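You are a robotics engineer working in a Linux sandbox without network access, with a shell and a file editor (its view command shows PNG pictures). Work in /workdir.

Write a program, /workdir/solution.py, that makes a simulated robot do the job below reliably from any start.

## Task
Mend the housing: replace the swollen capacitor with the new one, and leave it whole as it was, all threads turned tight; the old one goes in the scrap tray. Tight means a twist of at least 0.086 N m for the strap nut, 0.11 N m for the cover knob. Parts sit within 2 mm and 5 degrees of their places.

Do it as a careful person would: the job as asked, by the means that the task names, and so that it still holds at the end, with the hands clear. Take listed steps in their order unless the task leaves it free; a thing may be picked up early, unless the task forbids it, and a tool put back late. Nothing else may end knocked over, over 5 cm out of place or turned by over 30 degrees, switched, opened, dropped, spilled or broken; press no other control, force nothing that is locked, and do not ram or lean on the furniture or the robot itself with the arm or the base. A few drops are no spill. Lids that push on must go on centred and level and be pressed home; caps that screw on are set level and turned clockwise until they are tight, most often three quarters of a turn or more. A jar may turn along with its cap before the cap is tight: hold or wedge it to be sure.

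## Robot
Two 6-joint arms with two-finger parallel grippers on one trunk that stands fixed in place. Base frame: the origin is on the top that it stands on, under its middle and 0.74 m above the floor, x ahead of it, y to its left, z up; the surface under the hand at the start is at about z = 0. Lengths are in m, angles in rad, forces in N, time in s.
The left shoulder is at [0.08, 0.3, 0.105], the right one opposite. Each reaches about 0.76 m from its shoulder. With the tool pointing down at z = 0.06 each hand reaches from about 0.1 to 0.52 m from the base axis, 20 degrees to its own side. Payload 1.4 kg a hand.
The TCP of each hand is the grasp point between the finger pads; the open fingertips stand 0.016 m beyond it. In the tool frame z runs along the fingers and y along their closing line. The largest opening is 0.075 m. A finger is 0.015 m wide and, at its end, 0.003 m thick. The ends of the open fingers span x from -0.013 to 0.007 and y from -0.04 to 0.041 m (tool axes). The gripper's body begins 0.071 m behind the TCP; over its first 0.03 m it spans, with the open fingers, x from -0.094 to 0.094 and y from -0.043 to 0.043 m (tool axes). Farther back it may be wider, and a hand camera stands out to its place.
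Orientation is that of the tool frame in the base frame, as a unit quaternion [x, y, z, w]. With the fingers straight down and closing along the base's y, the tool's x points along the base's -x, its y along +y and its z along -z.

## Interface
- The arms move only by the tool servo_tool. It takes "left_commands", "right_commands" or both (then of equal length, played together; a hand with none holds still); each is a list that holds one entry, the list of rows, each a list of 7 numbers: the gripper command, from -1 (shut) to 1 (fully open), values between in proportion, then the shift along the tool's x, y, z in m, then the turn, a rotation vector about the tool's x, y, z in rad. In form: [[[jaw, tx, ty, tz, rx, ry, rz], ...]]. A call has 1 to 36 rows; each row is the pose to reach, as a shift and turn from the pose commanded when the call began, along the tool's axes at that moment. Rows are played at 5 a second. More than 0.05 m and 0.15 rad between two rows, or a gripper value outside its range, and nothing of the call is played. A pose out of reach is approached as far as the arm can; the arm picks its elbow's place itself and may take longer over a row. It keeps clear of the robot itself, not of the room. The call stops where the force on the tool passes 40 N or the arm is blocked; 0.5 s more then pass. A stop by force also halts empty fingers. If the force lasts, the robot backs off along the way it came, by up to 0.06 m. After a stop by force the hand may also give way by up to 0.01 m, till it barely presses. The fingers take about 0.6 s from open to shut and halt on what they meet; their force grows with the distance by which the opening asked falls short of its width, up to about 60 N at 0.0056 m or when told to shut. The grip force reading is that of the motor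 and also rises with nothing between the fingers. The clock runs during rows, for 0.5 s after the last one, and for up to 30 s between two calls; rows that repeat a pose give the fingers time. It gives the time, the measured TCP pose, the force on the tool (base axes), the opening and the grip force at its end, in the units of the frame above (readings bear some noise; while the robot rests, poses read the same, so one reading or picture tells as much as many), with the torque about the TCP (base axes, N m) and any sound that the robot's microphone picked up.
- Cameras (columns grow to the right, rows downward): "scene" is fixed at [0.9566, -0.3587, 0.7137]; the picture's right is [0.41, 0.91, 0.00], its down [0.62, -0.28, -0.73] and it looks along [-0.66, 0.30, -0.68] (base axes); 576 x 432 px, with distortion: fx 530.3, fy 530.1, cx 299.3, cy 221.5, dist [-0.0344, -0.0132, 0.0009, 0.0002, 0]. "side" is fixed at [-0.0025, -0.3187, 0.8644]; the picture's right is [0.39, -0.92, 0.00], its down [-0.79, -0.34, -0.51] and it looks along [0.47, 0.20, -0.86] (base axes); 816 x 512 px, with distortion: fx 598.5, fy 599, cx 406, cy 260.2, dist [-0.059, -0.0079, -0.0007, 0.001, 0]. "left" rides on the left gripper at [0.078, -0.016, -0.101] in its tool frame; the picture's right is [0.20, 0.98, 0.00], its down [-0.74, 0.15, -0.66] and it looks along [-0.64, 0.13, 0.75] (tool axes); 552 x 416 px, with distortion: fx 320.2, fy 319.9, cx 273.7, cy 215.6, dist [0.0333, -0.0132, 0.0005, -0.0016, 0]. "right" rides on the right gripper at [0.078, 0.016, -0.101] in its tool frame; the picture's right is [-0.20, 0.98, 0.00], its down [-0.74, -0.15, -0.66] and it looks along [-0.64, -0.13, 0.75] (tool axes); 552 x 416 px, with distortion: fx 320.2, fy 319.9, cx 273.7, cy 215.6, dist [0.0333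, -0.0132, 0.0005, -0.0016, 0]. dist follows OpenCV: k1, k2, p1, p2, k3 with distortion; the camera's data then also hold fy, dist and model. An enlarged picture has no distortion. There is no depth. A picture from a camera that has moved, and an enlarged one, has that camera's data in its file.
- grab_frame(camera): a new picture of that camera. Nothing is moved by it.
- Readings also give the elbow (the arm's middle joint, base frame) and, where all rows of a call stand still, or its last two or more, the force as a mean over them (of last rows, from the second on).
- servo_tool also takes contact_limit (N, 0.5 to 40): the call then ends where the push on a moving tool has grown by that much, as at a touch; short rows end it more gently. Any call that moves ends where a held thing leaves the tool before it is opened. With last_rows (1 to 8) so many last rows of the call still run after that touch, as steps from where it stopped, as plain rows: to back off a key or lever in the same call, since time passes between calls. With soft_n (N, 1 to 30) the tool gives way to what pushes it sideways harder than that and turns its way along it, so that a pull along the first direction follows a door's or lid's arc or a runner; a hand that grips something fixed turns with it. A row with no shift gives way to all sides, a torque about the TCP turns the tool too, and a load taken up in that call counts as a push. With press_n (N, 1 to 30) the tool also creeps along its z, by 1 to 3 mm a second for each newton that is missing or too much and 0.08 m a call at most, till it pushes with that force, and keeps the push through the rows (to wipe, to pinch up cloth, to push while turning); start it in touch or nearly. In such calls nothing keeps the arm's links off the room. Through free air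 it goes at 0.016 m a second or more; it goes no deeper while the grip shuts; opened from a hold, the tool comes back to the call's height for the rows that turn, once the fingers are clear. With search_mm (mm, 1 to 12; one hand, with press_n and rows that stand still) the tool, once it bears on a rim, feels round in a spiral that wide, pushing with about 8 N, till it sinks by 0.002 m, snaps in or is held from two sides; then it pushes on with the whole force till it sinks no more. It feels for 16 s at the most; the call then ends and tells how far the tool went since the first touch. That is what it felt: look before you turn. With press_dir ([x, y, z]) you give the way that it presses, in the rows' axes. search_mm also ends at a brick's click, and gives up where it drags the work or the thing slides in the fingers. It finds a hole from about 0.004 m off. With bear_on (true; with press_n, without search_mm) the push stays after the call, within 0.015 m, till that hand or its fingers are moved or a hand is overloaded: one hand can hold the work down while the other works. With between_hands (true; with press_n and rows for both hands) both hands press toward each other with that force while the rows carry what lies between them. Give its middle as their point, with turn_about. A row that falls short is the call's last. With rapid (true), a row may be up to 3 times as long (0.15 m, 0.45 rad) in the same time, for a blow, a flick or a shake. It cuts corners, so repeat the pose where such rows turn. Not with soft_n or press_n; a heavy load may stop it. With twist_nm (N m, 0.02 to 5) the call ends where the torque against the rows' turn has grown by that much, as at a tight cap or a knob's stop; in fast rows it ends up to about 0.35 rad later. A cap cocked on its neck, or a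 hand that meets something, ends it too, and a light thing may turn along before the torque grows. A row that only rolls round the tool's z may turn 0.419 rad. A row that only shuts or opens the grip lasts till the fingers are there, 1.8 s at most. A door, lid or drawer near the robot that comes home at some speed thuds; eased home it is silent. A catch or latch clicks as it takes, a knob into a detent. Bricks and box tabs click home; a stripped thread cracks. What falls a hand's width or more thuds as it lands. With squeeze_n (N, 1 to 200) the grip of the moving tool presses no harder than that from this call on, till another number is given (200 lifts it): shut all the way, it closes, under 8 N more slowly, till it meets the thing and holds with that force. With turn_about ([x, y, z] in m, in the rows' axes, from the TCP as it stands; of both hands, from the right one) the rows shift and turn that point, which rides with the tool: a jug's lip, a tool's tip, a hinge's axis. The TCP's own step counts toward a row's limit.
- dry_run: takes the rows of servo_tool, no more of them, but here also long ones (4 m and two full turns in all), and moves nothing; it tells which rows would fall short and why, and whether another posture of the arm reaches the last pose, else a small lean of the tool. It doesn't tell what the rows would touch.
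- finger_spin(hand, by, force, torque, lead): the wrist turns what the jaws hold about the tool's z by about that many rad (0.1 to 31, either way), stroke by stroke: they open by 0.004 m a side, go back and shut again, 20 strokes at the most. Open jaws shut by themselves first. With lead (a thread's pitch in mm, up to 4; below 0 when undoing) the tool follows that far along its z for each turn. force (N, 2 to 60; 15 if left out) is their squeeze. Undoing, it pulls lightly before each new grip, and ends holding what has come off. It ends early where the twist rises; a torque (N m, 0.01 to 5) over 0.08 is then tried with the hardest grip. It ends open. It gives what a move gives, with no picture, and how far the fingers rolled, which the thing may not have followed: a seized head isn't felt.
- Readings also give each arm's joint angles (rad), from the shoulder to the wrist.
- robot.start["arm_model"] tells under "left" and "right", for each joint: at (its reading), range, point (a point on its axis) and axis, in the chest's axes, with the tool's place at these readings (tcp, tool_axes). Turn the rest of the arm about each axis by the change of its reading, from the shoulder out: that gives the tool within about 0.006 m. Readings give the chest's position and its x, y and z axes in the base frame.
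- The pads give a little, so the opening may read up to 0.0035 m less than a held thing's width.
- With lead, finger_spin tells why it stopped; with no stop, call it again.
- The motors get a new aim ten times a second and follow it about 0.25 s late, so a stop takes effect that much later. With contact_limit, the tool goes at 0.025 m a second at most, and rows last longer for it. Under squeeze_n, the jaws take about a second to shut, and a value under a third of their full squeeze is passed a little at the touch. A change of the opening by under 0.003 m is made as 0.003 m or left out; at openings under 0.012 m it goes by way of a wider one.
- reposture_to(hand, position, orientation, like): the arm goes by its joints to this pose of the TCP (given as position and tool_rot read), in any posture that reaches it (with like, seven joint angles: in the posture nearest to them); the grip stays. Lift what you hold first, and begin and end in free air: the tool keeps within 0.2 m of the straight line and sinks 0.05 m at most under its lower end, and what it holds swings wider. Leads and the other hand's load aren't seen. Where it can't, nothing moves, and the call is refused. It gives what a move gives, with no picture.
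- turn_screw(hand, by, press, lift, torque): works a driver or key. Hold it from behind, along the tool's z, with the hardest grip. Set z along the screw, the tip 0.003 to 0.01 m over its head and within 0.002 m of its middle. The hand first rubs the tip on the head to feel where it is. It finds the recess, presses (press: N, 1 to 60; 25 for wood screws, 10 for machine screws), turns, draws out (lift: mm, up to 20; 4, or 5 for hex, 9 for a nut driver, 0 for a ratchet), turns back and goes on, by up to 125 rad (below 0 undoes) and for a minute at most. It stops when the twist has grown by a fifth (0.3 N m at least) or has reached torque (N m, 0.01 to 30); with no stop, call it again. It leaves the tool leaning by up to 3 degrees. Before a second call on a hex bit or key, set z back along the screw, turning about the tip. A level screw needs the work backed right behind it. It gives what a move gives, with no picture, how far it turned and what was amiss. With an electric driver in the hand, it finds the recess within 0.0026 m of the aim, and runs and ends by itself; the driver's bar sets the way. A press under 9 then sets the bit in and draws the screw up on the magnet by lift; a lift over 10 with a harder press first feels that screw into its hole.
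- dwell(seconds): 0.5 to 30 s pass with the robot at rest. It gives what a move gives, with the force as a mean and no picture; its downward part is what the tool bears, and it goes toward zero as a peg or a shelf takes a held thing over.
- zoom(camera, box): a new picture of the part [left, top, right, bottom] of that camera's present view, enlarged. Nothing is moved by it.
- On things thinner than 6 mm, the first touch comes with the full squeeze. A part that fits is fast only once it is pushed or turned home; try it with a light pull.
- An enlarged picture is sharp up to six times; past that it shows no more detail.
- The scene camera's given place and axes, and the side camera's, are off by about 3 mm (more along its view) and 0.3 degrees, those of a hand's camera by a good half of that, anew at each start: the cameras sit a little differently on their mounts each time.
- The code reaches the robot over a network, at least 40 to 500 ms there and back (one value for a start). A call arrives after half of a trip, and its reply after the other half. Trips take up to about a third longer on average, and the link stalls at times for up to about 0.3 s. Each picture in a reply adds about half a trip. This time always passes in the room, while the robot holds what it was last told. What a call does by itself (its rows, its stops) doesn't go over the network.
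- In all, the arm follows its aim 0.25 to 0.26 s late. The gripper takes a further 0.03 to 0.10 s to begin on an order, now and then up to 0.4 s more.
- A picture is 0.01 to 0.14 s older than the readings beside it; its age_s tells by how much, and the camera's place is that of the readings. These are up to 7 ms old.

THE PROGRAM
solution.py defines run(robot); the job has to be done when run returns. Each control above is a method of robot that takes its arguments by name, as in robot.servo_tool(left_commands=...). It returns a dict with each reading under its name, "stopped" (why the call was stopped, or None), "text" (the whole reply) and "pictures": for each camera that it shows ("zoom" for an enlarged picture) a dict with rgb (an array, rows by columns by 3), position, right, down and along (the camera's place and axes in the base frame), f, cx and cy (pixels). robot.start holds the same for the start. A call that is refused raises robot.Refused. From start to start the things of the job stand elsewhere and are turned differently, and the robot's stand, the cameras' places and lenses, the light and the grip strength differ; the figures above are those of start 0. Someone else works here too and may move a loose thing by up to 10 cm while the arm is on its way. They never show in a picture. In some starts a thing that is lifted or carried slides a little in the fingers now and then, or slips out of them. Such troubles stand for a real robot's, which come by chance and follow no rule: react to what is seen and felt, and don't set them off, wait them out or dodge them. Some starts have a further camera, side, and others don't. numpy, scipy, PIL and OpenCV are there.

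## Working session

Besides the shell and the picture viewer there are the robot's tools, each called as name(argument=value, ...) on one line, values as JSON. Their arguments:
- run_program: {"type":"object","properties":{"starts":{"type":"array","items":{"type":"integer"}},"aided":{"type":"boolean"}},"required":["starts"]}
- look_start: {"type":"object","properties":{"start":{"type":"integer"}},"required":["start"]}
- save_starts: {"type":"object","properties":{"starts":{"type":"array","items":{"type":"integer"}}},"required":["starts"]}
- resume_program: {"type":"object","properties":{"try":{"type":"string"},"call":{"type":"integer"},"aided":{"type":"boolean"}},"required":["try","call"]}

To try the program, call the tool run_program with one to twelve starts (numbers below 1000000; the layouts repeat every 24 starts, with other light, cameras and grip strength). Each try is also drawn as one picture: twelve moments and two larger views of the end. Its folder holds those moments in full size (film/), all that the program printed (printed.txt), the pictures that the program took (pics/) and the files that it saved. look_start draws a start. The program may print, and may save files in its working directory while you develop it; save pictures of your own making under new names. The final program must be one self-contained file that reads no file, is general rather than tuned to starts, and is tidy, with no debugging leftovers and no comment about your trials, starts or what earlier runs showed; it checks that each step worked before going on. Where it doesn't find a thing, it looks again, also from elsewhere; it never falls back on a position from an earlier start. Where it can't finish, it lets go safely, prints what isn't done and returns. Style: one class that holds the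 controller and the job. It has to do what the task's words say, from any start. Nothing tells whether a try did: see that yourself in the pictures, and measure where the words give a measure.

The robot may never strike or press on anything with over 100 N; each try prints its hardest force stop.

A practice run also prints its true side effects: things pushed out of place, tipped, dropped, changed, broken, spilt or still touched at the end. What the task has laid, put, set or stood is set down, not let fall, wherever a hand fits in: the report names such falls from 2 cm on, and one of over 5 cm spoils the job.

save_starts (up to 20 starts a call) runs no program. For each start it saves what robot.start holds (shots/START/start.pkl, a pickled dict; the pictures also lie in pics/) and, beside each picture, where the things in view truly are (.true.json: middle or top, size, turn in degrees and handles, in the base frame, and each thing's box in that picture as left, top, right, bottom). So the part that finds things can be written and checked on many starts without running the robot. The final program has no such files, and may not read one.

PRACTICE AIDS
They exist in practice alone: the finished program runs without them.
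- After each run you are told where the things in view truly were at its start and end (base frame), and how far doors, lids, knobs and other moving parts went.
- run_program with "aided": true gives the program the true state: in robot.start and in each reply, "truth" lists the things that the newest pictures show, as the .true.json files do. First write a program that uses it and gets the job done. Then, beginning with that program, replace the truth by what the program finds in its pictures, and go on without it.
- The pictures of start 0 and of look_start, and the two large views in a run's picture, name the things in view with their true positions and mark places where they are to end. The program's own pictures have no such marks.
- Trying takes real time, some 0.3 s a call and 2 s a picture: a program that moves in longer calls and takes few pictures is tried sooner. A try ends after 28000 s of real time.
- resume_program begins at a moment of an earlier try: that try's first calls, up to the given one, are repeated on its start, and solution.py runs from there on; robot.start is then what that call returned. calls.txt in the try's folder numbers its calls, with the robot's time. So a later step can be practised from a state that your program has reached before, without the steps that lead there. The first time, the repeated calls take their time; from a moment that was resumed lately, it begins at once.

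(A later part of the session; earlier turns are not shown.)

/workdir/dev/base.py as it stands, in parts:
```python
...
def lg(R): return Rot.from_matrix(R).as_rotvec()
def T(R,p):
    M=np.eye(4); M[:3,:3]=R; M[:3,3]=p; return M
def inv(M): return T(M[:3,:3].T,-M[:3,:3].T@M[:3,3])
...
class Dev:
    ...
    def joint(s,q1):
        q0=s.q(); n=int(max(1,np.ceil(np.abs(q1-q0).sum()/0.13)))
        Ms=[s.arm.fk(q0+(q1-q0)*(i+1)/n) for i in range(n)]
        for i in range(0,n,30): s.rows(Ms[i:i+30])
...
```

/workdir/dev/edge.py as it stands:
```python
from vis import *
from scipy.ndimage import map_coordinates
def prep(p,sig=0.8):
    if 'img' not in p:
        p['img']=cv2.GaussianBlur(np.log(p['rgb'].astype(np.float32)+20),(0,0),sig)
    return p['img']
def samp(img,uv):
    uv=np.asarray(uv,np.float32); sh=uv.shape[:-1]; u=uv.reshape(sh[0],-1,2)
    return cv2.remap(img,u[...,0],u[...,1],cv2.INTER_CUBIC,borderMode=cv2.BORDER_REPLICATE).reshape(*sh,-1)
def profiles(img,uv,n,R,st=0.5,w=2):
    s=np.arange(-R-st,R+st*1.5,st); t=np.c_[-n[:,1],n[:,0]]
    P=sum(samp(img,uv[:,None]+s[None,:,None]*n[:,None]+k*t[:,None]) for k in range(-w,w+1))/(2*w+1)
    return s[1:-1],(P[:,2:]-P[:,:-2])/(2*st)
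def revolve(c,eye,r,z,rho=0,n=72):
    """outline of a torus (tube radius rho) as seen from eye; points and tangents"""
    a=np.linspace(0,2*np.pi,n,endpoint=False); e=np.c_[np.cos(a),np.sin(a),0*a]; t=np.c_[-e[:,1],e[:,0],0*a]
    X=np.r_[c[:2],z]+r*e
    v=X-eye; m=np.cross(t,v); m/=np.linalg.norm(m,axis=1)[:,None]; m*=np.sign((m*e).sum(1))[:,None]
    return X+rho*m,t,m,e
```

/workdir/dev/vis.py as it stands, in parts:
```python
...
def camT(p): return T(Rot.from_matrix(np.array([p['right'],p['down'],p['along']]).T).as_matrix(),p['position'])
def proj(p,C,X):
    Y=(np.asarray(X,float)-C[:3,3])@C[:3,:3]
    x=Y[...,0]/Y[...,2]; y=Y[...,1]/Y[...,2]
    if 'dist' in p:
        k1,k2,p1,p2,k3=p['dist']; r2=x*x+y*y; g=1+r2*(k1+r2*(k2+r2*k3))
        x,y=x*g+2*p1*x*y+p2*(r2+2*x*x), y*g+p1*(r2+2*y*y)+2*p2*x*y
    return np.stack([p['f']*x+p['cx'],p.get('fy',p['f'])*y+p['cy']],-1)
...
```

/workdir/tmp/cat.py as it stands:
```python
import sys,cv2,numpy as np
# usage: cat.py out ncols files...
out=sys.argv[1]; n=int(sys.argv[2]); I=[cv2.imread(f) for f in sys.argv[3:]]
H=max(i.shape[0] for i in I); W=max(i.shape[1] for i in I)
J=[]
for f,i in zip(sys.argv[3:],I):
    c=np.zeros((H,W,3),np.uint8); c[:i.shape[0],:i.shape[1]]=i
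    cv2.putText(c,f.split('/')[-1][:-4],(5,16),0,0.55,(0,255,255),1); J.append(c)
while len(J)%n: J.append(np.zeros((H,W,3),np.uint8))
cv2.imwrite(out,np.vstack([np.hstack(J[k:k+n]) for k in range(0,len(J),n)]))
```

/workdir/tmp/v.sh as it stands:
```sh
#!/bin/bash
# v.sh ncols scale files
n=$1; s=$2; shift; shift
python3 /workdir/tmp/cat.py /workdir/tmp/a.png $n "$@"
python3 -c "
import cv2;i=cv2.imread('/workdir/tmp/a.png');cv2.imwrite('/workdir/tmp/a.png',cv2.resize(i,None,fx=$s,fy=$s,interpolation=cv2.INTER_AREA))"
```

View /workdir/tmp/a.png

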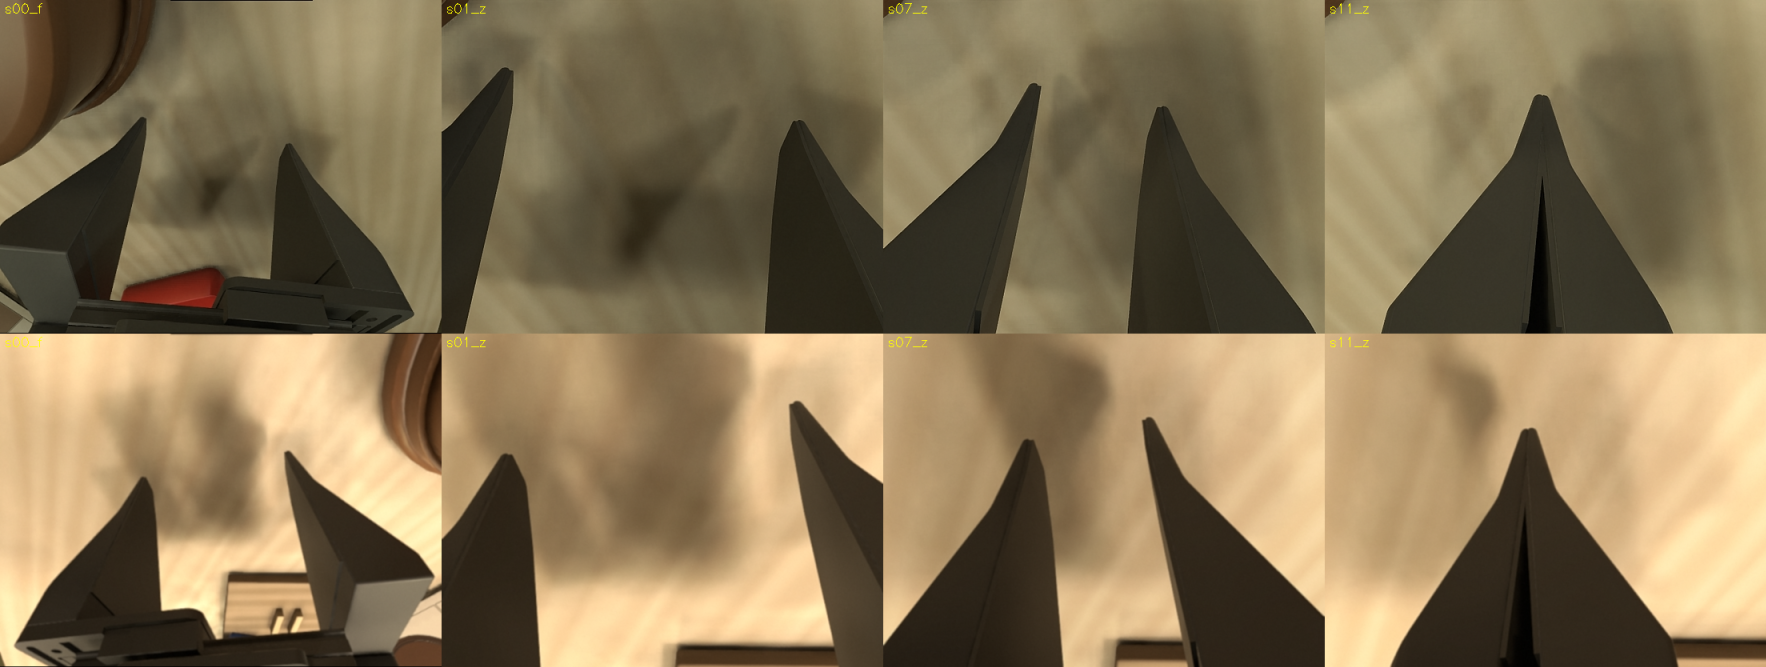

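```bash
cd /workdir; cat > tmp/o10.py <<'E'
import sys; sys.path.insert(0,'dev')
from edge import *
for run,h in (('009_start4','left'),('009_start18','right')):
    L=pickle.load(open(f'runs/{run}/log.pkl','rb'))['log']
    rows={}
    for l in L:
        if l['tag']!='z': continue
        p=l['pic']; M=T(Rot.from_quat(l['rd'][h+'_tool_rot']).as_matrix(),l['rd'][h+'_position']); E=inv(M)@camT(p); gap=l['rd'][h+'_finger_gap']
        if not rows: E0=E; print(run,E[:3,3],np.degrees(lg(E[:3,:3])))
        E=E0
        g=np.log(p['rgb'].astype(np.float32).mean(2)+20)[...,None]
        for phi in np.arange(31,62,1.5):
            s=np.arange(-.5,.5,.0005); d=np.c_[np.full(len(s),-np.sin(np.radians(phi))),s,np.full(len(s),np.cos(np.radians(phi)))]
            uv=proj(p,E,E[:3,3]+d*.1); ok=(uv[:,0]>2)&(uv[:,0]<549)&(uv[:,1]>2)&(uv[:,1]<413)
            v=samp(g,uv[None])[0,:,0]; dv=np.gradient(cv2.GaussianBlur(v[None],(0,0),2)[0])*ok
            from scipy.signal import find_peaks
            pk,_=find_peaks(np.abs(dv),0.025)
            for k in pk:
                y=s[k]*.11+E[1,3]; side=1 if y>0 else -1; outer=np.sign(dv[k])==side
                if gap<0.01 and not outer: continue
                rows.setdefault((phi,side,bool(outer)),{}).setdefault(gap,[]).append((abs(dv[k]),s[k]))
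    for outer in (True,False):
      for phi in np.arange(31,62,1.5):
        o=[]
        for side in (1,-1):
            r=rows.get((phi,side,outer),{})
            if len(r)<3: continue
            G=np.array(list(r)); S=np.array([max(v)[1] for v in r.values()]); c=np.polyfit(G*side/2,S,1); rho=1/c[0]
            o.append('side %d x %.1f z %.1f t %.1f n%d e%.2f'%(side,1e3*(E[0,3]-rho*np.sin(np.radians(phi))),1e3*(E[2,3]+rho*np.cos(np.radians(phi))),1e3*side*(c[1]*rho+E[1,3]),len(r),1e3*rho*np.std(np.polyval(c,G*side/2)-S)))
        if o and phi<56: print('outer' if outer else 'inner',phi,' | '.join(o))
E
python3 tmp/o10.py
```

```text
009_start4 [ 0.0782 -0.0171 -0.101 ] [-34.4295 -27.9644  74.642 ]
outer 32.5 side 1 x 7.8 z 9.5 t 1.4 n5 e0.03 | side -1 x 8.7 z 8.1 t 5.8 n6 e0.31
outer 34.0 side 1 x 7.6 z 3.6 t 2.5 n5 e0.03 | side -1 x 8.6 z 2.2 t 6.9 n6 e0.29
outer 35.5 side 1 x 9.2 z -4.2 t 2.5 n6 e0.29 | side -1 x 8.7 z -3.6 t 7.9 n6 e0.29
outer 37.0 side 1 x 0.0 z 2.7 t 7.5 n6 e2.06 | side -1 x 8.7 z -8.7 t 8.8 n6 e0.28
outer 38.5 side 1 x -0.9 z -1.5 t 9.1 n6 e2.34 | side -1 x 8.9 z -13.9 t 9.7 n6 e0.29
outer 40.0 side 1 x -4.0 z -3.1 t 12.6 n6 e2.96 | side -1 x -16.5 z 11.8 t 13.2 n6 e5.52
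outer 41.5 side 1 x -89.8 z 88.8 t 56.7 n5 e13.49 | side -1 x 24.3 z -40.1 t 9.3 n5 e2.40
outer 43.0 side 1 x -105.8 z 96.3 t 69.4 n6 e15.14 | side -1 x -23.7 z 8.3 t 11.6 n6 e10.46
outer 44.5 side 1 x 12.6 z -34.3 t 9.5 n3 e0.20 | side -1 x 33.9 z -55.9 t 10.7 n4 e2.30
outer 46.0 side 1 x 16.7 z -41.7 t 2.4 n4 e6.09 | side -1 x -2.8 z -22.8 t 12.9 n5 e10.09
outer 47.5 side 1 x -79.9 z 43.8 t 55.4 n4 e8.06 | side -1 x -24.7 z -6.7 t 13.1 n5 e12.16
outer 49.0 side 1 x -3161.4 z 2715.2 t 1543.1 n4 e380.68 | side -1 x -8.6 z -25.6 t 12.7 n5 e10.79
outer 50.5 side 1 x 599.3 z -530.6 t -303.2 n5 e-33.60 | side -1 x -3.2 z -33.9 t 14.1 n5 e9.70
outer 52.0 side 1 x 981.4 z -806.7 t -521.8 n5 e-50.39 | side -1 x -6.2 z -35.1 t 10.2 n5 e9.04
outer 53.5 side 1 x 1216.6 z -943.4 t -536.2 n6 e-69.91 | side -1 x -66.7 z 6.2 t 11.9 n5 e16.89
outer 55.0 side 1 x 973.5 z -727.9 t -431.9 n5 e-61.62 | side -1 x -53.3 z -8.9 t 12.8 n5 e16.22
inner 32.5 side 1 x 4.0 z 15.4 t -2.2 n5 e0.03 | side -1 x 4.6 z 14.6 t 2.1 n5 e0.13
inner 34.0 side 1 x -0.1 z 15.1 t -2.3 n5 e0.03 | side -1 x 1.1 z 13.2 t 2.0 n5 e0.21
inner 35.5 side 1 x -4.1 z 14.3 t -2.3 n5 e0.03 | side -1 x -2.4 z 11.9 t 1.9 n5 e0.24
inner 37.0 side 1 x -6.6 z 11.5 t -2.3 n5 e0.04 | side -1 x -5.4 z 9.9 t 2.0 n5 e0.21
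inner 38.5 side 1 x -9.4 z 9.1 t -2.2 n5 e0.04 | side -1 x -8.1 z 7.5 t 2.0 n5 e0.18
inner 40.0 side 1 x -11.7 z 6.1 t -2.2 n5 e0.02 | side -1 x -10.8 z 5.1 t 2.1 n5 e0.14
inner 41.5 side 1 x -14.1 z 3.3 t -2.3 n5 e0.02 | side -1 x -13.6 z 2.8 t 2.2 n5 e0.09
inner 43.0 side 1 x -17.0 z 1.1 t -2.0 n5 e0.01 | side -1 x -16.2 z 0.2 t 2.3 n5 e0.04
inner 44.5 side 1 x -19.0 z -2.1 t -2.1 n5 e0.05 | side -1 x -18.9 z -2.3 t 2.4 n5 e0.06
inner 46.0 side 1 x -21.7 z -4.6 t -1.8 n5 e0.01 | side -1 x -21.3 z -4.9 t 2.6 n5 e0.08
inner 47.5 side 1 x -24.2 z -7.2 t -1.6 n5 e0.04 | side -1 x -23.7 z -7.7 t 2.7 n5 e0.08
inner 49.0 side 1 x -26.2 z -10.3 t -1.6 n5 e0.01 | side -1 x -26.3 z -10.2 t 2.9 n5 e0.07
inner 50.5 side 1 x -28.8 z -12.8 t -1.4 n5 e0.04 | side -1 x -28.7 z -12.9 t 3.1 n5 e0.09
inner 52.0 side 1 x -31.0 z -15.7 t -1.3 n5 e0.02 | side -1 x -31.0 z -15.7 t 3.2 n5 e0.09
inner 53.5 side 1 x -33.7 z -18.2 t -1.1 n5 e0.05 | side -1 x -33.4 z -18.4 t 3.4 n5 e0.08
inner 55.0 side 1 x -35.9 z -21.2 t -1.0 n5 e0.02 | side -1 x -35.5 z -21.4 t 3.5 n5 e0.07
009_start18 [ 0.0768  0.0167 -0.1016] [-29.551  -36.3383  96.8097]
outer 31.0 side 1 x 7.8 z 13.3 t 0.4 n6 e0.30
outer 32.5 side 1 x 7.3 z 7.5 t 2.1 n6 e0.28 | side -1 x 7.5 z 7.3 t 4.6 n6 e0.28
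outer 34.0 side 1 x 7.3 z 1.6 t 3.2 n6 e0.28 | side -1 x 7.5 z 1.1 t 5.6 n6 e0.28
outer 35.5 side 1 x 7.4 z -4.2 t 4.1 n6 e0.27 | side -1 x 7.9 z -5.0 t 6.4 n5 e0.30
outer 37.0 side 1 x 7.4 z -9.4 t 5.1 n6 e0.27 | side -1 x 7.9 z -10.1 t 7.4 n5 e0.30
outer 38.5 side 1 x 7.6 z -14.5 t 6.2 n6 e0.28 | side -1 x 7.9 z -15.0 t 8.5 n5 e0.29
outer 40.0 side 1 x 7.6 z -19.1 t 8.0 n6 e0.28 | side -1 x 9.3 z -21.1 t 9.7 n4 e0.28
outer 41.5 side 1 x 7.9 z -23.6 t 9.8 n5 e0.28 | side -1 x 28.5 z -46.9 t -1.5 n4 e2.17
outer 43.0 side 1 x 7.9 z -27.7 t 11.5 n5 e0.28 | side -1 x 10.8 z -30.8 t 12.3 n3 e0.23
outer 44.5 side 1 x 8.0 z -31.5 t 13.1 n5 e0.29 | side -1 x 10.9 z -34.5 t 13.8 n3 e0.24
outer 46.0 side 1 x 9.0 z -36.1 t 14.5 n4 e0.26
outer 47.5 side 1 x 9.0 z -39.4 t 15.9 n4 e0.28
outer 49.0 side 1 x 8.9 z -42.6 t 17.3 n4 e0.26
outer 50.5 side 1 x 10.9 z -47.2 t 18.4 n3 e0.21
outer 52.0 side 1 x 10.8 z -50.0 t 19.6 n3 e0.24
outer 53.5 side 1 x 10.8 z -52.7 t 20.7 n3 e0.23
inner 31.0 side 1 x 6.8 z 15.0 t -0.4 n5 e0.04 | side -1 x 6.3 z 15.8 t 3.1 n5 e0.04
inner 32.5 side 1 x 3.5 z 13.5 t -1.7 n5 e0.16 | side -1 x 2.2 z 15.5 t 1.7 n5 e0.03
inner 34.0 side 1 x 0.7 z 11.3 t -2.0 n5 e0.28 | side -1 x -2.4 z 15.8 t 1.8 n5 e0.02
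inner 35.5 side 1 x -2.4 z 9.5 t -2.0 n5 e0.33 | side -1 x -5.8 z 14.2 t 1.7 n5 e0.03
inner 37.0 side 1 x -5.0 z 7.1 t -2.0 n5 e0.37 | side -1 x -8.4 z 11.5 t 1.7 n5 e0.02
inner 38.5 side 1 x -7.3 z 4.2 t -2.0 n5 e0.37 | side -1 x -11.1 z 8.9 t 1.8 n5 e0.01
inner 40.0 side 1 x -10.4 z 2.3 t -1.8 n5 e0.57 | side -1 x -13.6 z 6.2 t 1.8 n5 e0.03
inner 41.5 side 1 x -12.3 z -0.9 t -2.0 n5 e0.39 | side -1 x -15.9 z 3.2 t 1.7 n5 e0.01
inner 43.0 side 1 x -14.4 z -3.8 t -1.9 n5 e0.44 | side -1 x -18.1 z 0.3 t 1.7 n5 e0.04
inner 44.5 side 1 x -16.3 z -6.8 t -1.8 n5 e0.47 | side -1 x -20.8 z -2.3 t 2.0 n5 e0.02
inner 46.0 side 1 x -18.3 z -9.7 t -1.7 n5 e0.50 | side -1 x -23.0 z -5.2 t 2.0 n5 e0.03
inner 47.5 side 1 x -20.0 z -12.9 t -1.6 n5 e0.57 | side -1 x -25.7 z -7.7 t 2.3 n5 e0.01
inner 49.0 side 1 x -22.3 z -15.4 t -1.4 n5 e0.62 | side -1 x -28.1 z -10.4 t 2.5 n5 e0.03
inner 50.5 side 1 x -24.0 z -18.5 t -1.3 n5 e0.65 | side -1 x -30.4 z -13.2 t 2.6 n5 e0.01
inner 52.0 side 1 x -26.0 z -21.2 t -1.2 n5 e0.69 | side -1 x -32.8 z -15.9 t 2.7 n5 e0.04
inner 53.5 side 1 x -27.7 z -24.2 t -1.1 n5 e0.72 | side -1 x -35.6 z -18.4 t 3.0 n5 e0.01
inner 55.0 side 1 x -29.5 z -27.2 t -1.0 n5 e0.81 | side -1 x -38.0 z -21.2 t 3.2 n5 e0.01
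```

```bash
cd /workdir; mkdir -p src
cat > src/a_geom.py <<'E'
"""Replace the swollen capacitor in the switch housing and close the housing again."""
from types import SimpleNamespace

import cv2
import numpy as np
from scipy.spatial.transform import Rotation

MM = 1e-3
DEG = np.pi / 180
EX, EY, EZ = np.eye(3)
JOINTS = [0, 1, 3, 4, 5, 6]  # the readings that belong to real joints


# ------------------------------------------------------------------ geometry

def rot(vector):
    return cv2.Rodrigues(np.asarray(vector, float))[0]


def rotvec(matrix):
    return Rotation.from_matrix(matrix[:3, :3]).as_rotvec()


def pose(position=(0, 0, 0), rotation=np.eye(3)):
    matrix = np.eye(4)
    matrix[:3, :3] = rotation
    matrix[:3, 3] = position
    return matrix


def inverse(matrix):
    return pose(-matrix[:3, :3].T @ matrix[:3, 3], matrix[:3, :3].T)


def carry(matrix, points):
    return np.asarray(points, float) @ matrix[:3, :3].T + matrix[:3, 3]


def shifted(matrix, shift):
    return pose(matrix[:3, 3] + shift, matrix[:3, :3])


def nudged(matrix, step):
    """The pose shifted by step[:3] and turned about its own origin by step[3:], in base axes."""
    return pose(matrix[:3, 3] + step[:3], rot(step[3:]) @ matrix[:3, :3])


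def difference(goal, start):
    """The step that nudges start into goal."""
    return np.r_[goal[:3, 3] - start[:3, 3], rotvec(goal[:3, :3] @ start[:3, :3].T)]


def unit(vectors):
    vectors = np.asarray(vectors, float)
    return vectors / np.maximum(np.linalg.norm(vectors, axis=-1, keepdims=True), 1e-12)


def heading(vector):
    return np.arctan2(vector[1], vector[0])


def level(angle):
    return np.array([np.cos(angle), np.sin(angle), 0.0])


def wrap(angle, period=2 * np.pi):
    return (angle + period / 2) % period - period / 2


def upright(position, yaw=0.0):
    return pose(position, rot(EZ * yaw))


def tool_down(position, yaw, lean=0.0, toward=None):
    """A tool pose whose camera faces yaw, with the fingers leaning from the vertical toward a heading."""
    axis = level((yaw if toward is None else toward) - np.pi / 2)
    return pose(position, rot(axis * lean) @ rot(EZ * yaw) @ np.diag([-1.0, 1.0, -1.0]))


def corners(low, high):
    return np.array([[x, y, z] for x in (low[0], high[0]) for y in (low[1], high[1]) for z in (low[2], high[2])], float)


def chain(arm, q):
    """The tool pose, and a point on each joint axis and its direction, at joint angles q."""
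    turn, shift, points, axes = np.eye(3), np.zeros(3), [], []
    for point, axis, angle in zip(arm.points, arm.axes, q - arm.at):
        points.append(turn @ point + shift)
        axes.append(turn @ axis)
        turn = turn @ rot(axis * angle)
        shift = points[-1] - turn @ point
    return pose(shift, turn) @ arm.tool, np.array(points), np.array(axes)


def jacobian(tip, points, axes):
    return np.vstack([np.cross(axes, tip - points).T, axes.T])


def solve_joints(arm, goal, q, margin=0.03):
    """Joint angles near q that put the tool at goal, or None."""
    weight = np.array([1, 1, 1, 0.2, 0.2, 0.2])
    before = np.inf
    for count in range(40):
        tool, points, axes = chain(arm, q)
        error = difference(goal, tool) * weight
        size = np.linalg.norm(error)
        if size < 0.02 * MM:
            return q
        if count > 6 and size > 0.97 * before:
            break
        before = size
        rates = jacobian(tool[:3, 3], points, axes) * weight[:, None]
        step = np.linalg.solve(rates.T @ rates + 1e-5 * np.eye(6), rates.T @ error)
        q = np.clip(q + step / max(1, 2 * np.abs(step).max()), arm.low + margin, arm.high - margin)
    return None


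def gravity_torques(tool, points, axes):
    """Roughly what the arm's own weight asks of each joint."""
    centres = np.vstack([points[0], (points[1:5] + points[2:6]) / 2, points[5] + 0.03 * tool[:3, 2]])
    weights = -9.81 * np.array([0, 1.2, 0.9, 0.4, 0.35, 0.6])[:, None] * EZ
    return np.array([axes[j] @ np.cross(centres[j:] - points[j], weights[j:]).sum(0) for j in range(6)])

E
cat > src/b_vision.py <<'E'

# ------------------------------------------------------------------ pictures

def make_view(picture):
    """A picture without distortion, with its camera's pose and lens."""
    rgb = picture["rgb"]
    focal = np.array([picture["f"], picture.get("fy", picture["f"])], float)
    centre = np.array([picture["cx"], picture["cy"]], float)
    if picture.get("dist") is not None:
        lens = np.array([[focal[0], 0, centre[0]], [0, focal[1], centre[1]], [0, 0, 1]])
        rgb = cv2.undistort(rgb, lens, np.asarray(picture["dist"], float))
    axes = Rotation.from_matrix(np.array([picture["right"], picture["down"], picture["along"]]).T).as_matrix()
    image = cv2.GaussianBlur(np.log(rgb.astype(np.float32) + 16), (0, 0), 0.9)
    return SimpleNamespace(rgb=rgb, image=image, focal=focal, centre=centre, size=np.array(rgb.shape[1::-1]),
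                           pose=pose(picture["position"], axes), blind=np.zeros(rgb.shape[:2], np.uint8))


def project(view, points):
    local = carry(inverse(view.pose), points)
    return local[..., :2] / np.maximum(local[..., 2:], 1e-4) * view.focal + view.centre


def back_project(view, pixels, height):
    """Where the rays through these pixels meet a level plane."""
    flat = (np.asarray(pixels, float) - view.centre) / view.focal
    rays = np.concatenate([flat, np.ones_like(flat[..., :1])], -1) @ view.pose[:3, :3].T
    return view.pose[:3, 3] + rays * ((height - view.pose[2, 3]) / np.minimum(rays[..., 2:], -1e-3))


def sample(image, pixels, method=cv2.INTER_LINEAR):
    grid = np.clip(pixels, -1e4, 1e4).astype(np.float32).reshape(len(pixels), -1, 2)
    values = cv2.remap(image, grid[..., 0], grid[..., 1], method, borderMode=cv2.BORDER_REPLICATE)
    return values.reshape(pixels.shape[:-1] + image.shape[2:])


def in_sight(view, pixels, margin=4):
    inside = np.all((pixels > margin) & (pixels < view.size - 1 - margin), axis=-1)
    return inside & (sample(view.blind, pixels, cv2.INTER_NEAREST) == 0)


def paint(view, mask, points, grow=0):
    """Mark the convex outline of these points in a mask of the view."""
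    hull = cv2.convexHull(np.clip(project(view, points), -2e4, 2e4).round().astype(np.int32))
    cv2.fillConvexPoly(mask, hull, 1)
    if grow >= 1:
        cv2.polylines(mask, [hull], True, 1, int(2 * grow))


# An outline is an array of rows: point, tangent, outward direction, polarity (1: brighter outside, 0: either).

def edge(start, end, outward, polarity=0, spacing=1.5 * MM):
    start, end = np.asarray(start, float), np.asarray(end, float)
    count = max(2, int(np.linalg.norm(end - start) / spacing))
    points = start + (end - start) * (np.arange(count)[:, None] + 0.5) / count
    return np.c_[points, np.tile(np.r_[unit(end - start), unit(outward), polarity], (count, 1))]


def ring(centre, radius, eye, count, polarity=0, side="all", rounding=0.0):
    """A level circle: all of it, its 'near' or 'far' half, or the 'brow' of a rounded upper edge."""
    angles = (np.arange(count) + 0.5) * 2 * np.pi / count
    out = np.c_[np.cos(angles), np.sin(angles), 0 * angles]
    along = np.cross(EZ, out)
    points = np.asarray(centre, float) + radius * out
    sight = unit(eye - points)
    facing = (sight * out).sum(1)
    if side == "brow":
        out = unit(np.cross(along, sight))
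        points = points + rounding * out
    keep = {"all": facing > -2, "near": facing > 0.04, "far": facing < -0.04, "brow": facing < 0.0}[side]
    return np.c_[points, along, out, np.full(count, polarity)][keep]


def flanks(centre, radius, low, high, eye, polarity=0, spacing=1.5 * MM):
    """The two sides of an upright cylinder."""
    offset = eye[:2] - centre[:2]
    if np.linalg.norm(offset) < 1.05 * radius:
        return np.zeros((0, 10))
    spread = np.arccos(radius / np.linalg.norm(offset))
    sides = [level(heading(offset) + sign * spread) for sign in (1, -1)]
    foot = np.r_[centre[:2], 0]
    return np.vstack([edge(foot + radius * out + low * EZ, foot + radius * out + high * EZ, out, polarity, spacing) for out in sides])


def unhidden(outline, eye, cylinders=(), boxes=()):
    """The part of an outline that no upright cylinder (x, y, radius, low, high) or box (low, high) hides."""
    points = outline[:, :3]
    rays = eye - points
    rays[np.abs(rays) < 1e-9] = 1e-9
    seen = np.ones(len(points), bool)
    for x, y, radius, low, high in cylinders:
        limits = np.sort((np.array([low, high]) - points[:, 2:]) / rays[:, 2:], axis=1).clip(0, 1)
        flat = points[:, :2] - (x, y)
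        nearest = np.clip(-(flat * rays[:, :2]).sum(1) / (rays[:, :2] ** 2).sum(1), limits[:, 0], limits[:, 1])
        seen &= (limits[:, 1] <= limits[:, 0]) | (np.linalg.norm(flat + nearest[:, None] * rays[:, :2], axis=1) > radius)
    for low, high in boxes:
        limits = np.sort([(np.asarray(low) - points) / rays, (np.asarray(high) - points) / rays], axis=0)
        seen &= limits[0].max(1).clip(0, 1) >= limits[1].min(1).clip(0, 1)
    return outline[seen]


def trace(view, shape, place):
    """The visible points of a shape at this place, their pixels, their normals in the picture and polarities."""
    outline = shape(carry(inverse(place), view.pose[:3, 3]))
    points = carry(place, outline[:, :3])
    pixels = project(view, points)
    along = project(view, points + 1e-4 * outline[:, 3:6] @ place[:3, :3].T) - pixels
    out = project(view, points + 1e-4 * outline[:, 6:9] @ place[:3, :3].T) - pixels
    normals = unit(along[:, ::-1] * (1, -1))
    normals *= np.where((normals * out).sum(1) < 0, -1, 1)[:, None]
    seen = in_sight(view, pixels) if len(pixels) else np.zeros(0, bool)
    return points[seen], pixels[seen], normals[seen], outline[seen, 9]


def edge_strength(slopes, polarity):
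    """How clear an edge these colour slopes make, from 0 to 1."""
    size = np.sqrt((slopes ** 2).mean(-1))
    size = np.where(polarity * slopes.mean(-1) < 0, 0, size)
    return size / (size + 0.05)


def measure_edges(view, shape, place, reach):
    """For each point of the shape, how far the nearest clear edge lies (m), and how a nudge of the shape changes that."""
    points, pixels, normals, polarity = trace(view, shape, place)
    if len(points) < 3:
        return np.zeros((0, 6)), np.zeros(0), np.zeros(0), np.zeros(0)
    local = carry(inverse(view.pose), points)
    grain = local[:, 2] / view.focal[0]
    steps = np.arange(-1, 1.001, 1 / np.ceil(max(2.5, reach / np.median(grain)) * 1.5))
    span = np.maximum(2.5, reach / grain)
    line = pixels[:, None] + (steps * span[:, None])[..., None] * normals[:, None]
    sideways = normals[:, None, ::-1] * (1, -1)
    profile = sum(sample(view.image, line + k * sideways, cv2.INTER_CUBIC) for k in (-2, -0.7, 0.7, 2)) / 4
    spacing = span * (steps[1] - steps[0])
    strength = edge_strength(np.gradient(profile, axis=1) / spacing[:, None, None], polarity[:, None])
    left, middle, right = strength[:, :-2], strength[:, 1:-1], strength[:, 2:]
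    peaks = np.where((middle >= left) & (middle > right), middle * (1 - 0.4 * steps[1:-1] ** 2), 0)
    rows, best = np.arange(len(points)), peaks.argmax(1)
    left, middle, right = left[rows, best], middle[rows, best], right[rows, best]
    fine = np.clip(0.5 * (left - right) / np.minimum(left - 2 * middle + right, -1e-9), -0.5, 0.5)
    gaps = (steps[best + 1] * span + fine * spacing) * grain
    rates = np.c_[normals, -(normals * local[:, :2]).sum(1) / local[:, 2]] @ view.pose[:3, :3].T
    rates = np.c_[rates, np.cross(points - place[:3, 3], rates)]
    return rates, gaps, np.clip((peaks[rows, best] - 0.15) / 0.3, 0, 1), grain


def fit_shape(views, shape, place, spread, reaches, prior=None):
    """Refine a shape's place by the edges in these views; spread is the doubt about each of its six freedoms."""
    prior = place if prior is None else prior
    stiffness = np.diag(1 / np.square(spread))
    information, support, count = np.zeros((6, 6)), 0.0, 0
    for reach in reaches:
        rates, gaps, clarity, grain = map(np.concatenate, zip(*(measure_edges(view, shape, place, reach) for view in views)))
        count = len(gaps)
        if count < 6:
            break
        noise = np.hypot(np.hypot(0.4 * grain, 0.08 * MM), reach / 12)
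        step = np.zeros(6)
        for tolerance in (8, 4, 2.5, 2, 2):
            agreement = 1 / (1 + ((gaps - rates @ step) / (tolerance * noise)) ** 2) ** 2
            weighted = rates.T * (clarity * agreement / noise ** 2) / 4
            information = weighted @ rates
            step = np.linalg.solve(information + stiffness, weighted @ gaps + stiffness @ difference(prior, place))
        place = nudged(place, step)
        support = (clarity * (np.abs(gaps - rates @ step) < 3 * noise)).mean()
    return SimpleNamespace(place=place, information=information, support=support, count=count)


def shift_scores(view, shape, place, shifts, blur=1.0):
    """How well the shape's outline meets edges when it is moved in the picture by each of these pixel shifts."""
    _, pixels, normals, polarity = trace(view, shape, place)
    if len(pixels) < 6:
        return np.zeros(len(shifts))
    cache = view.__dict__.setdefault("slopes", {})
    if blur not in cache:
        soft = cv2.GaussianBlur(view.image, (0, 0), blur)
        cache[blur] = [cv2.Sobel(soft, cv2.CV_32F, dx, 1 - dx) * np.float32(np.hypot(1, blur) / 8) for dx in (1, 0)]
    moved = pixels[:, None] + shifts
    slopes = sum(sample(part, moved) * normals[:, k, None, None].astype(np.float32) for k, part in enumerate(cache[blur]))
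    return edge_strength(slopes, polarity[:, None]).mean(0)


def slide_shape(view, shape, place, reach, count=12):
    """Slide a shape across the line of sight to where its outline meets the most edges; gives place and score."""
    grain = carry(inverse(view.pose), place[:3, 3])[2] / view.focal[0]
    steps = np.linspace(-1, 1, 2 * count + 1) * reach / grain
    shifts = np.stack(np.meshgrid(steps, steps), -1).reshape(-1, 2)
    scores = shift_scores(view, shape, place, shifts, max(1.0, round(0.5 * (steps[1] - steps[0]))))
    return shifted(place, view.pose[:3, :2] @ shifts[scores.argmax()] * grain), scores.max()

E
cat > src/c_parts.py <<'E'

# ------------------------------------------------------------------ the hand and the parts, as outlines seen from an eye

TIP = 15.5 * MM  # how far the fingertips stand beyond the TCP
FP = dict(xf=7.9, t0=3.0, t1=7.0, xb0=-6.4, xb1=-26.5, tb=0.3, zt=15.3, mid=0.0)


def finger_outline(gap):
    def shape(eye):
        parts = []
        for side in (1, -1):
            def at(x, depth, z):
                return np.array([x * MM, side * (gap / 2 + depth * MM), z * MM])
            parts.append(edge(at(FP['xf'], FP['t0'], 11), at(FP['xf'], FP['t1'], -13), side * EY, 1))
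            parts.append(edge(at(FP['xf'] - 1, 0.3, FP['zt']), at(FP['xf'] - 1, 1.7, FP['zt']), EZ, 1, 0.4 * MM))
            if side * eye[1] < gap / 2 - 6 * MM:
                parts.append(edge(at(FP['xb0'], 0, 12), at(FP['xb1'], FP['tb'], -10), -side * EY, 1))
                parts.append(edge(at(4, 0, FP['zt']), at(-2.5, 0, FP['zt']), -side * EY, 1))
        return np.vstack(parts)
    return shape


def finger_solids(gap):
    """Convex pieces that cover the fingers and the slide behind them, in the tool frame."""
    sections = [(15.5, -4, 2.3), (-15.5, -32, 7.5), (-62, -75, 27)]
    pieces = [corners((-0.09, -0.075, -0.09), (0.012, 0.075, -0.062))]
    for side in (1, -1):
        slabs = [np.array([[x * MM, side * (gap / 2 + depth * MM), z * MM] for x in (8, back) for depth in (0, thick)])
                 for z, back, thick in sections]
        pieces += [np.vstack(slabs[:2]), np.vstack(slabs[1:])]
    return pieces


HP = dict(r0=56.0, z0=70.0, rho=6.0, rw=62.0, rb=69.8, zb=0.0, rs=66.0, zs=12.0, rhos=4.0, rbo=14.0, zbo=76.0, ri=64.0, zi=25.0)


def closed_outline(eye):
    P = {k: v * MM for k, v in HP.items()}
    origin = np.zeros(3)
    outline = np.vstack([
        ring(EZ * P['z0'], P['r0'], eye, 150, 1, "brow", P['rho']),
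        ring(EZ * P['zb'], P['rb'], eye, 150, 1, "near"),
        ring(EZ * P['zs'], P['rs'], eye, 150, 1, "brow", P['rhos']),
        ring(EZ * P['zi'], P['ri'], eye, 150, 1, "near"),
        ring(EZ * P['zbo'], P['rbo'], eye, 40, 1, "near")])
    return unhidden(outline, eye, [(0, 0, 0.0605, 0, 0.0715), (0, 0, 0.016, 0.082, 0.108), (0, 0, 0.0632, 0, 0.024)])

E
cat > tmp/f1.py <<'E'
import sys,pickle
exec(''.join(open(f'src/{n}.py').read() for n in('a_geom','b_vision','c_parts')))
np.set_printoptions(precision=2, suppress=True, linewidth=160)
V=[]
def add(name,p,rd,h):
    v=make_view(p); M=pose(rd[h+'_position'],Rotation.from_quat(rd[h+'_tool_rot']).as_matrix()); v.pose=inverse(M)@v.pose
    V.append((name,h,v,rd[h+'_finger_gap']))
for s in range(24):
    d=pickle.load(open(f'shots/{s}/start.pkl','rb'))
    for h in('left','right'): add(s,d['pictures'][h],d,h)
sp=np.r_[[.003]*3,[1e-5]*3]
def fit(v,gap,P=None):
    sh=finger_outline(gap)
    if P is None: P,_=slide_shape(v,sh,np.eye(4),.005,8)
    return fit_shape([v],sh,P,sp,[.002,.001,.0006,.0005],np.eye(4))
F=[fit(v,g) for n,h,v,g in V]
for it in range(4):
    X=np.array([f.place[:3,3] for f in F])*1000; ok=np.array([f.support>.5 for f in F])
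    print('mean',X[ok].mean(0),X[ok][::2].mean(0),'sd',X[ok].std(0),'support',np.median([f.support for f in F]),ok.sum())
    keys=['xf','t0','t1','xb0','xb1','tb','zt']; A=np.eye(len(keys))/1.0**2; b=np.zeros(len(keys))
    for (n,h,v,g),f in zip(V,F):
        if f.support<.5: continue
        sh=finger_outline(g); rates,gaps,cl,gr=measure_edges(v,sh,f.place,.0006); rates=rates[:,:3]
        P0=trace(v,sh,f.place)[0]; D=[]
        for k in keys:
            FP[k]+=1e-4; P1=trace(v,sh,f.place)[0]; FP[k]-=1e-4
            if len(P1)!=len(P0): break
            D.append(((P1-P0)*rates).sum(1)/1e-4)
        else:
            Jm=np.c_[np.array(D).T,rates]; w=cl/(1+(gaps/.0002)**2)/.0002**2
            H=Jm.T@(Jm*w[:,None]); r=Jm.T@(gaps*w); H[-3:,-3:]+=np.eye(3)/.0013**2; r[-3:]-=f.place[:3,3]/.0013**2
            K=H[:-3,-3:]@np.linalg.inv(H[-3:,-3:]); A+=H[:-3,:-3]-K@H[-3:,:-3]; b+=r[:-3]-K@r[-3:]
    for k,d in zip(keys,np.linalg.solve(A,b)): FP[k]+=d
    print({k:round(float(v),2) for k,v in FP.items()})
    F=[fit(v,g,f.place) for (n,h,v,g),f in zip(V,F)]
print(np.array([f.support for f in F]))
for run,h in (('009_start4','left'),('009_start18','right')):
    V=[]
    for l in pickle.load(open(f'runs/{run}/log.pkl','rb'))['log'][:10]: add(l['tag'],l['pic'],l['rd'],h)
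    for n,h,v,g in V:
        f=fit(v,g); print(run,n,g,f.place[:3,3]*1000,(f.place[:3,3]-v.pose[:3,3])*1000,round(f.support,2))
E
python3 tmp/f1.py
```

```text
mean [-1.31 -0.3  -0.56] [-1.17 -0.57 -1.04] sd [1.71 1.21 1.93] support 0.9879104275985536 47
{'xf': 6.67, 't0': 2.78, 't1': 7.04, 'xb0': -7.75, 'xb1': -26.57, 'tb': 0.33, 'zt': 14.89, 'mid': 0.0}
mean [-0.15 -0.29 -0.26] [-0.83 -0.2  -0.16] sd [1.74 1.2  2.35] support 0.9922282828207502 48
{'xf': 6.52, 't0': 2.73, 't1': 7.02, 'xb0': -7.91, 'xb1': -26.44, 'tb': 0.34, 'zt': 14.75, 'mid': 0.0}
mean [-0.01 -0.29 -0.09] [-0.68 -0.2   0.02] sd [1.74 1.2  2.36] support 0.992395010189238 48
{'xf': 6.52, 't0': 2.72, 't1': 7.02, 'xb0': -7.96, 'xb1': -26.39, 'tb': 0.34, 'zt': 14.75, 'mid': 0.0}
mean [-0.   -0.29 -0.09] [-0.68 -0.2   0.02] sd [1.74 1.2  2.36] support 0.9969787087377342 48
{'xf': 6.52, 't0': 2.72, 't1': 7.02, 'xb0': -7.98, 'xb1': -26.37, 'tb': 0.34, 'zt': 14.76, 'mid': 0.0}
[1.   1.   0.74 1.   1.   1.   0.6  1.   1.   1.   0.82 1.   0.98 0.73 1.   1.   0.63 0.98 0.96 1.   0.63 0.93 1.   1.   1.   1.   0.74 0.98 0.8  0.99 0.79
 1.   0.98 1.   1.   1.   1.   0.91 1.   0.98 0.99 1.   1.   0.98 0.84 0.95 0.9  0.96]
009_start4 f 0.075 [ 1.82 -2.42  0.66] [-76.38  14.69 101.68] 1.0
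009_start4 z 0.075 [ 1.77 -2.32  1.01] [-76.43  14.79 102.04] 0.96
009_start4 f 0.0601 [ 1.69 -2.3   0.96] [-76.44  14.56 101.74] 1.0
009_start4 z 0.0601 [ 1.61 -2.19  1.4 ] [-76.51  14.68 102.19] 0.96
009_start4 f 0.044 [ 2.18 -2.35  0.34] [-75.96  14.62 101.22] 1.0
009_start4 z 0.044 [ 2.02 -2.21  0.8 ] [-76.12  14.77 101.68] 0.98
009_start4 f 0.031 [ 2.82 -2.54 -0.9 ] [-75.24  14.38  99.98] 1.0
009_start4 z 0.031 [ 2.84 -2.47 -0.85] [-75.21  14.45 100.04] 1.0
009_start4 f 0.0161 [ 3.76 -2.75 -2.37] [-74.42  14.03  98.52] 1.0
009_start4 z 0.0161 [ 3.8  -2.68 -2.25] [-74.38  14.1   98.63] 0.98
009_start18 f 0.075 [ 0.58 -1.52  0.03] [-76.22 -18.19 101.58] 1.0
009_start18 z 0.075 [ 0.54 -1.47  0.62] [-76.26 -18.14 102.18] 0.99
009_start18 f 0.0591 [ 0.79 -1.54  0.11] [-75.98 -18.46 101.78] 1.0
009_start18 z 0.0591 [ 0.73 -1.5   0.66] [-76.04 -18.42 102.33] 1.0
009_start18 f 0.0443 [ 1.01 -1.5  -0.57] [-75.76 -18.13 101.3 ] 1.0
009_start18 z 0.0443 [ 1.14 -1.35 -0.51] [-75.64 -17.98 101.36] 1.0
009_start18 f 0.0293 [ 1.59 -0.96 -0.95] [-75.23 -18.06 100.58] 1.0
009_start18 z 0.0293 [ 1.84 -0.77 -1.13] [-74.98 -17.87 100.39] 1.0
009_start18 f 0.0143 [ 2.88 -0.64 -2.88] [-73.94 -17.74  98.65] 1.0
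009_start18 z 0.0143 [ 3.32 -0.28 -3.53] [-73.45 -17.47  98.  ] 1.0
```

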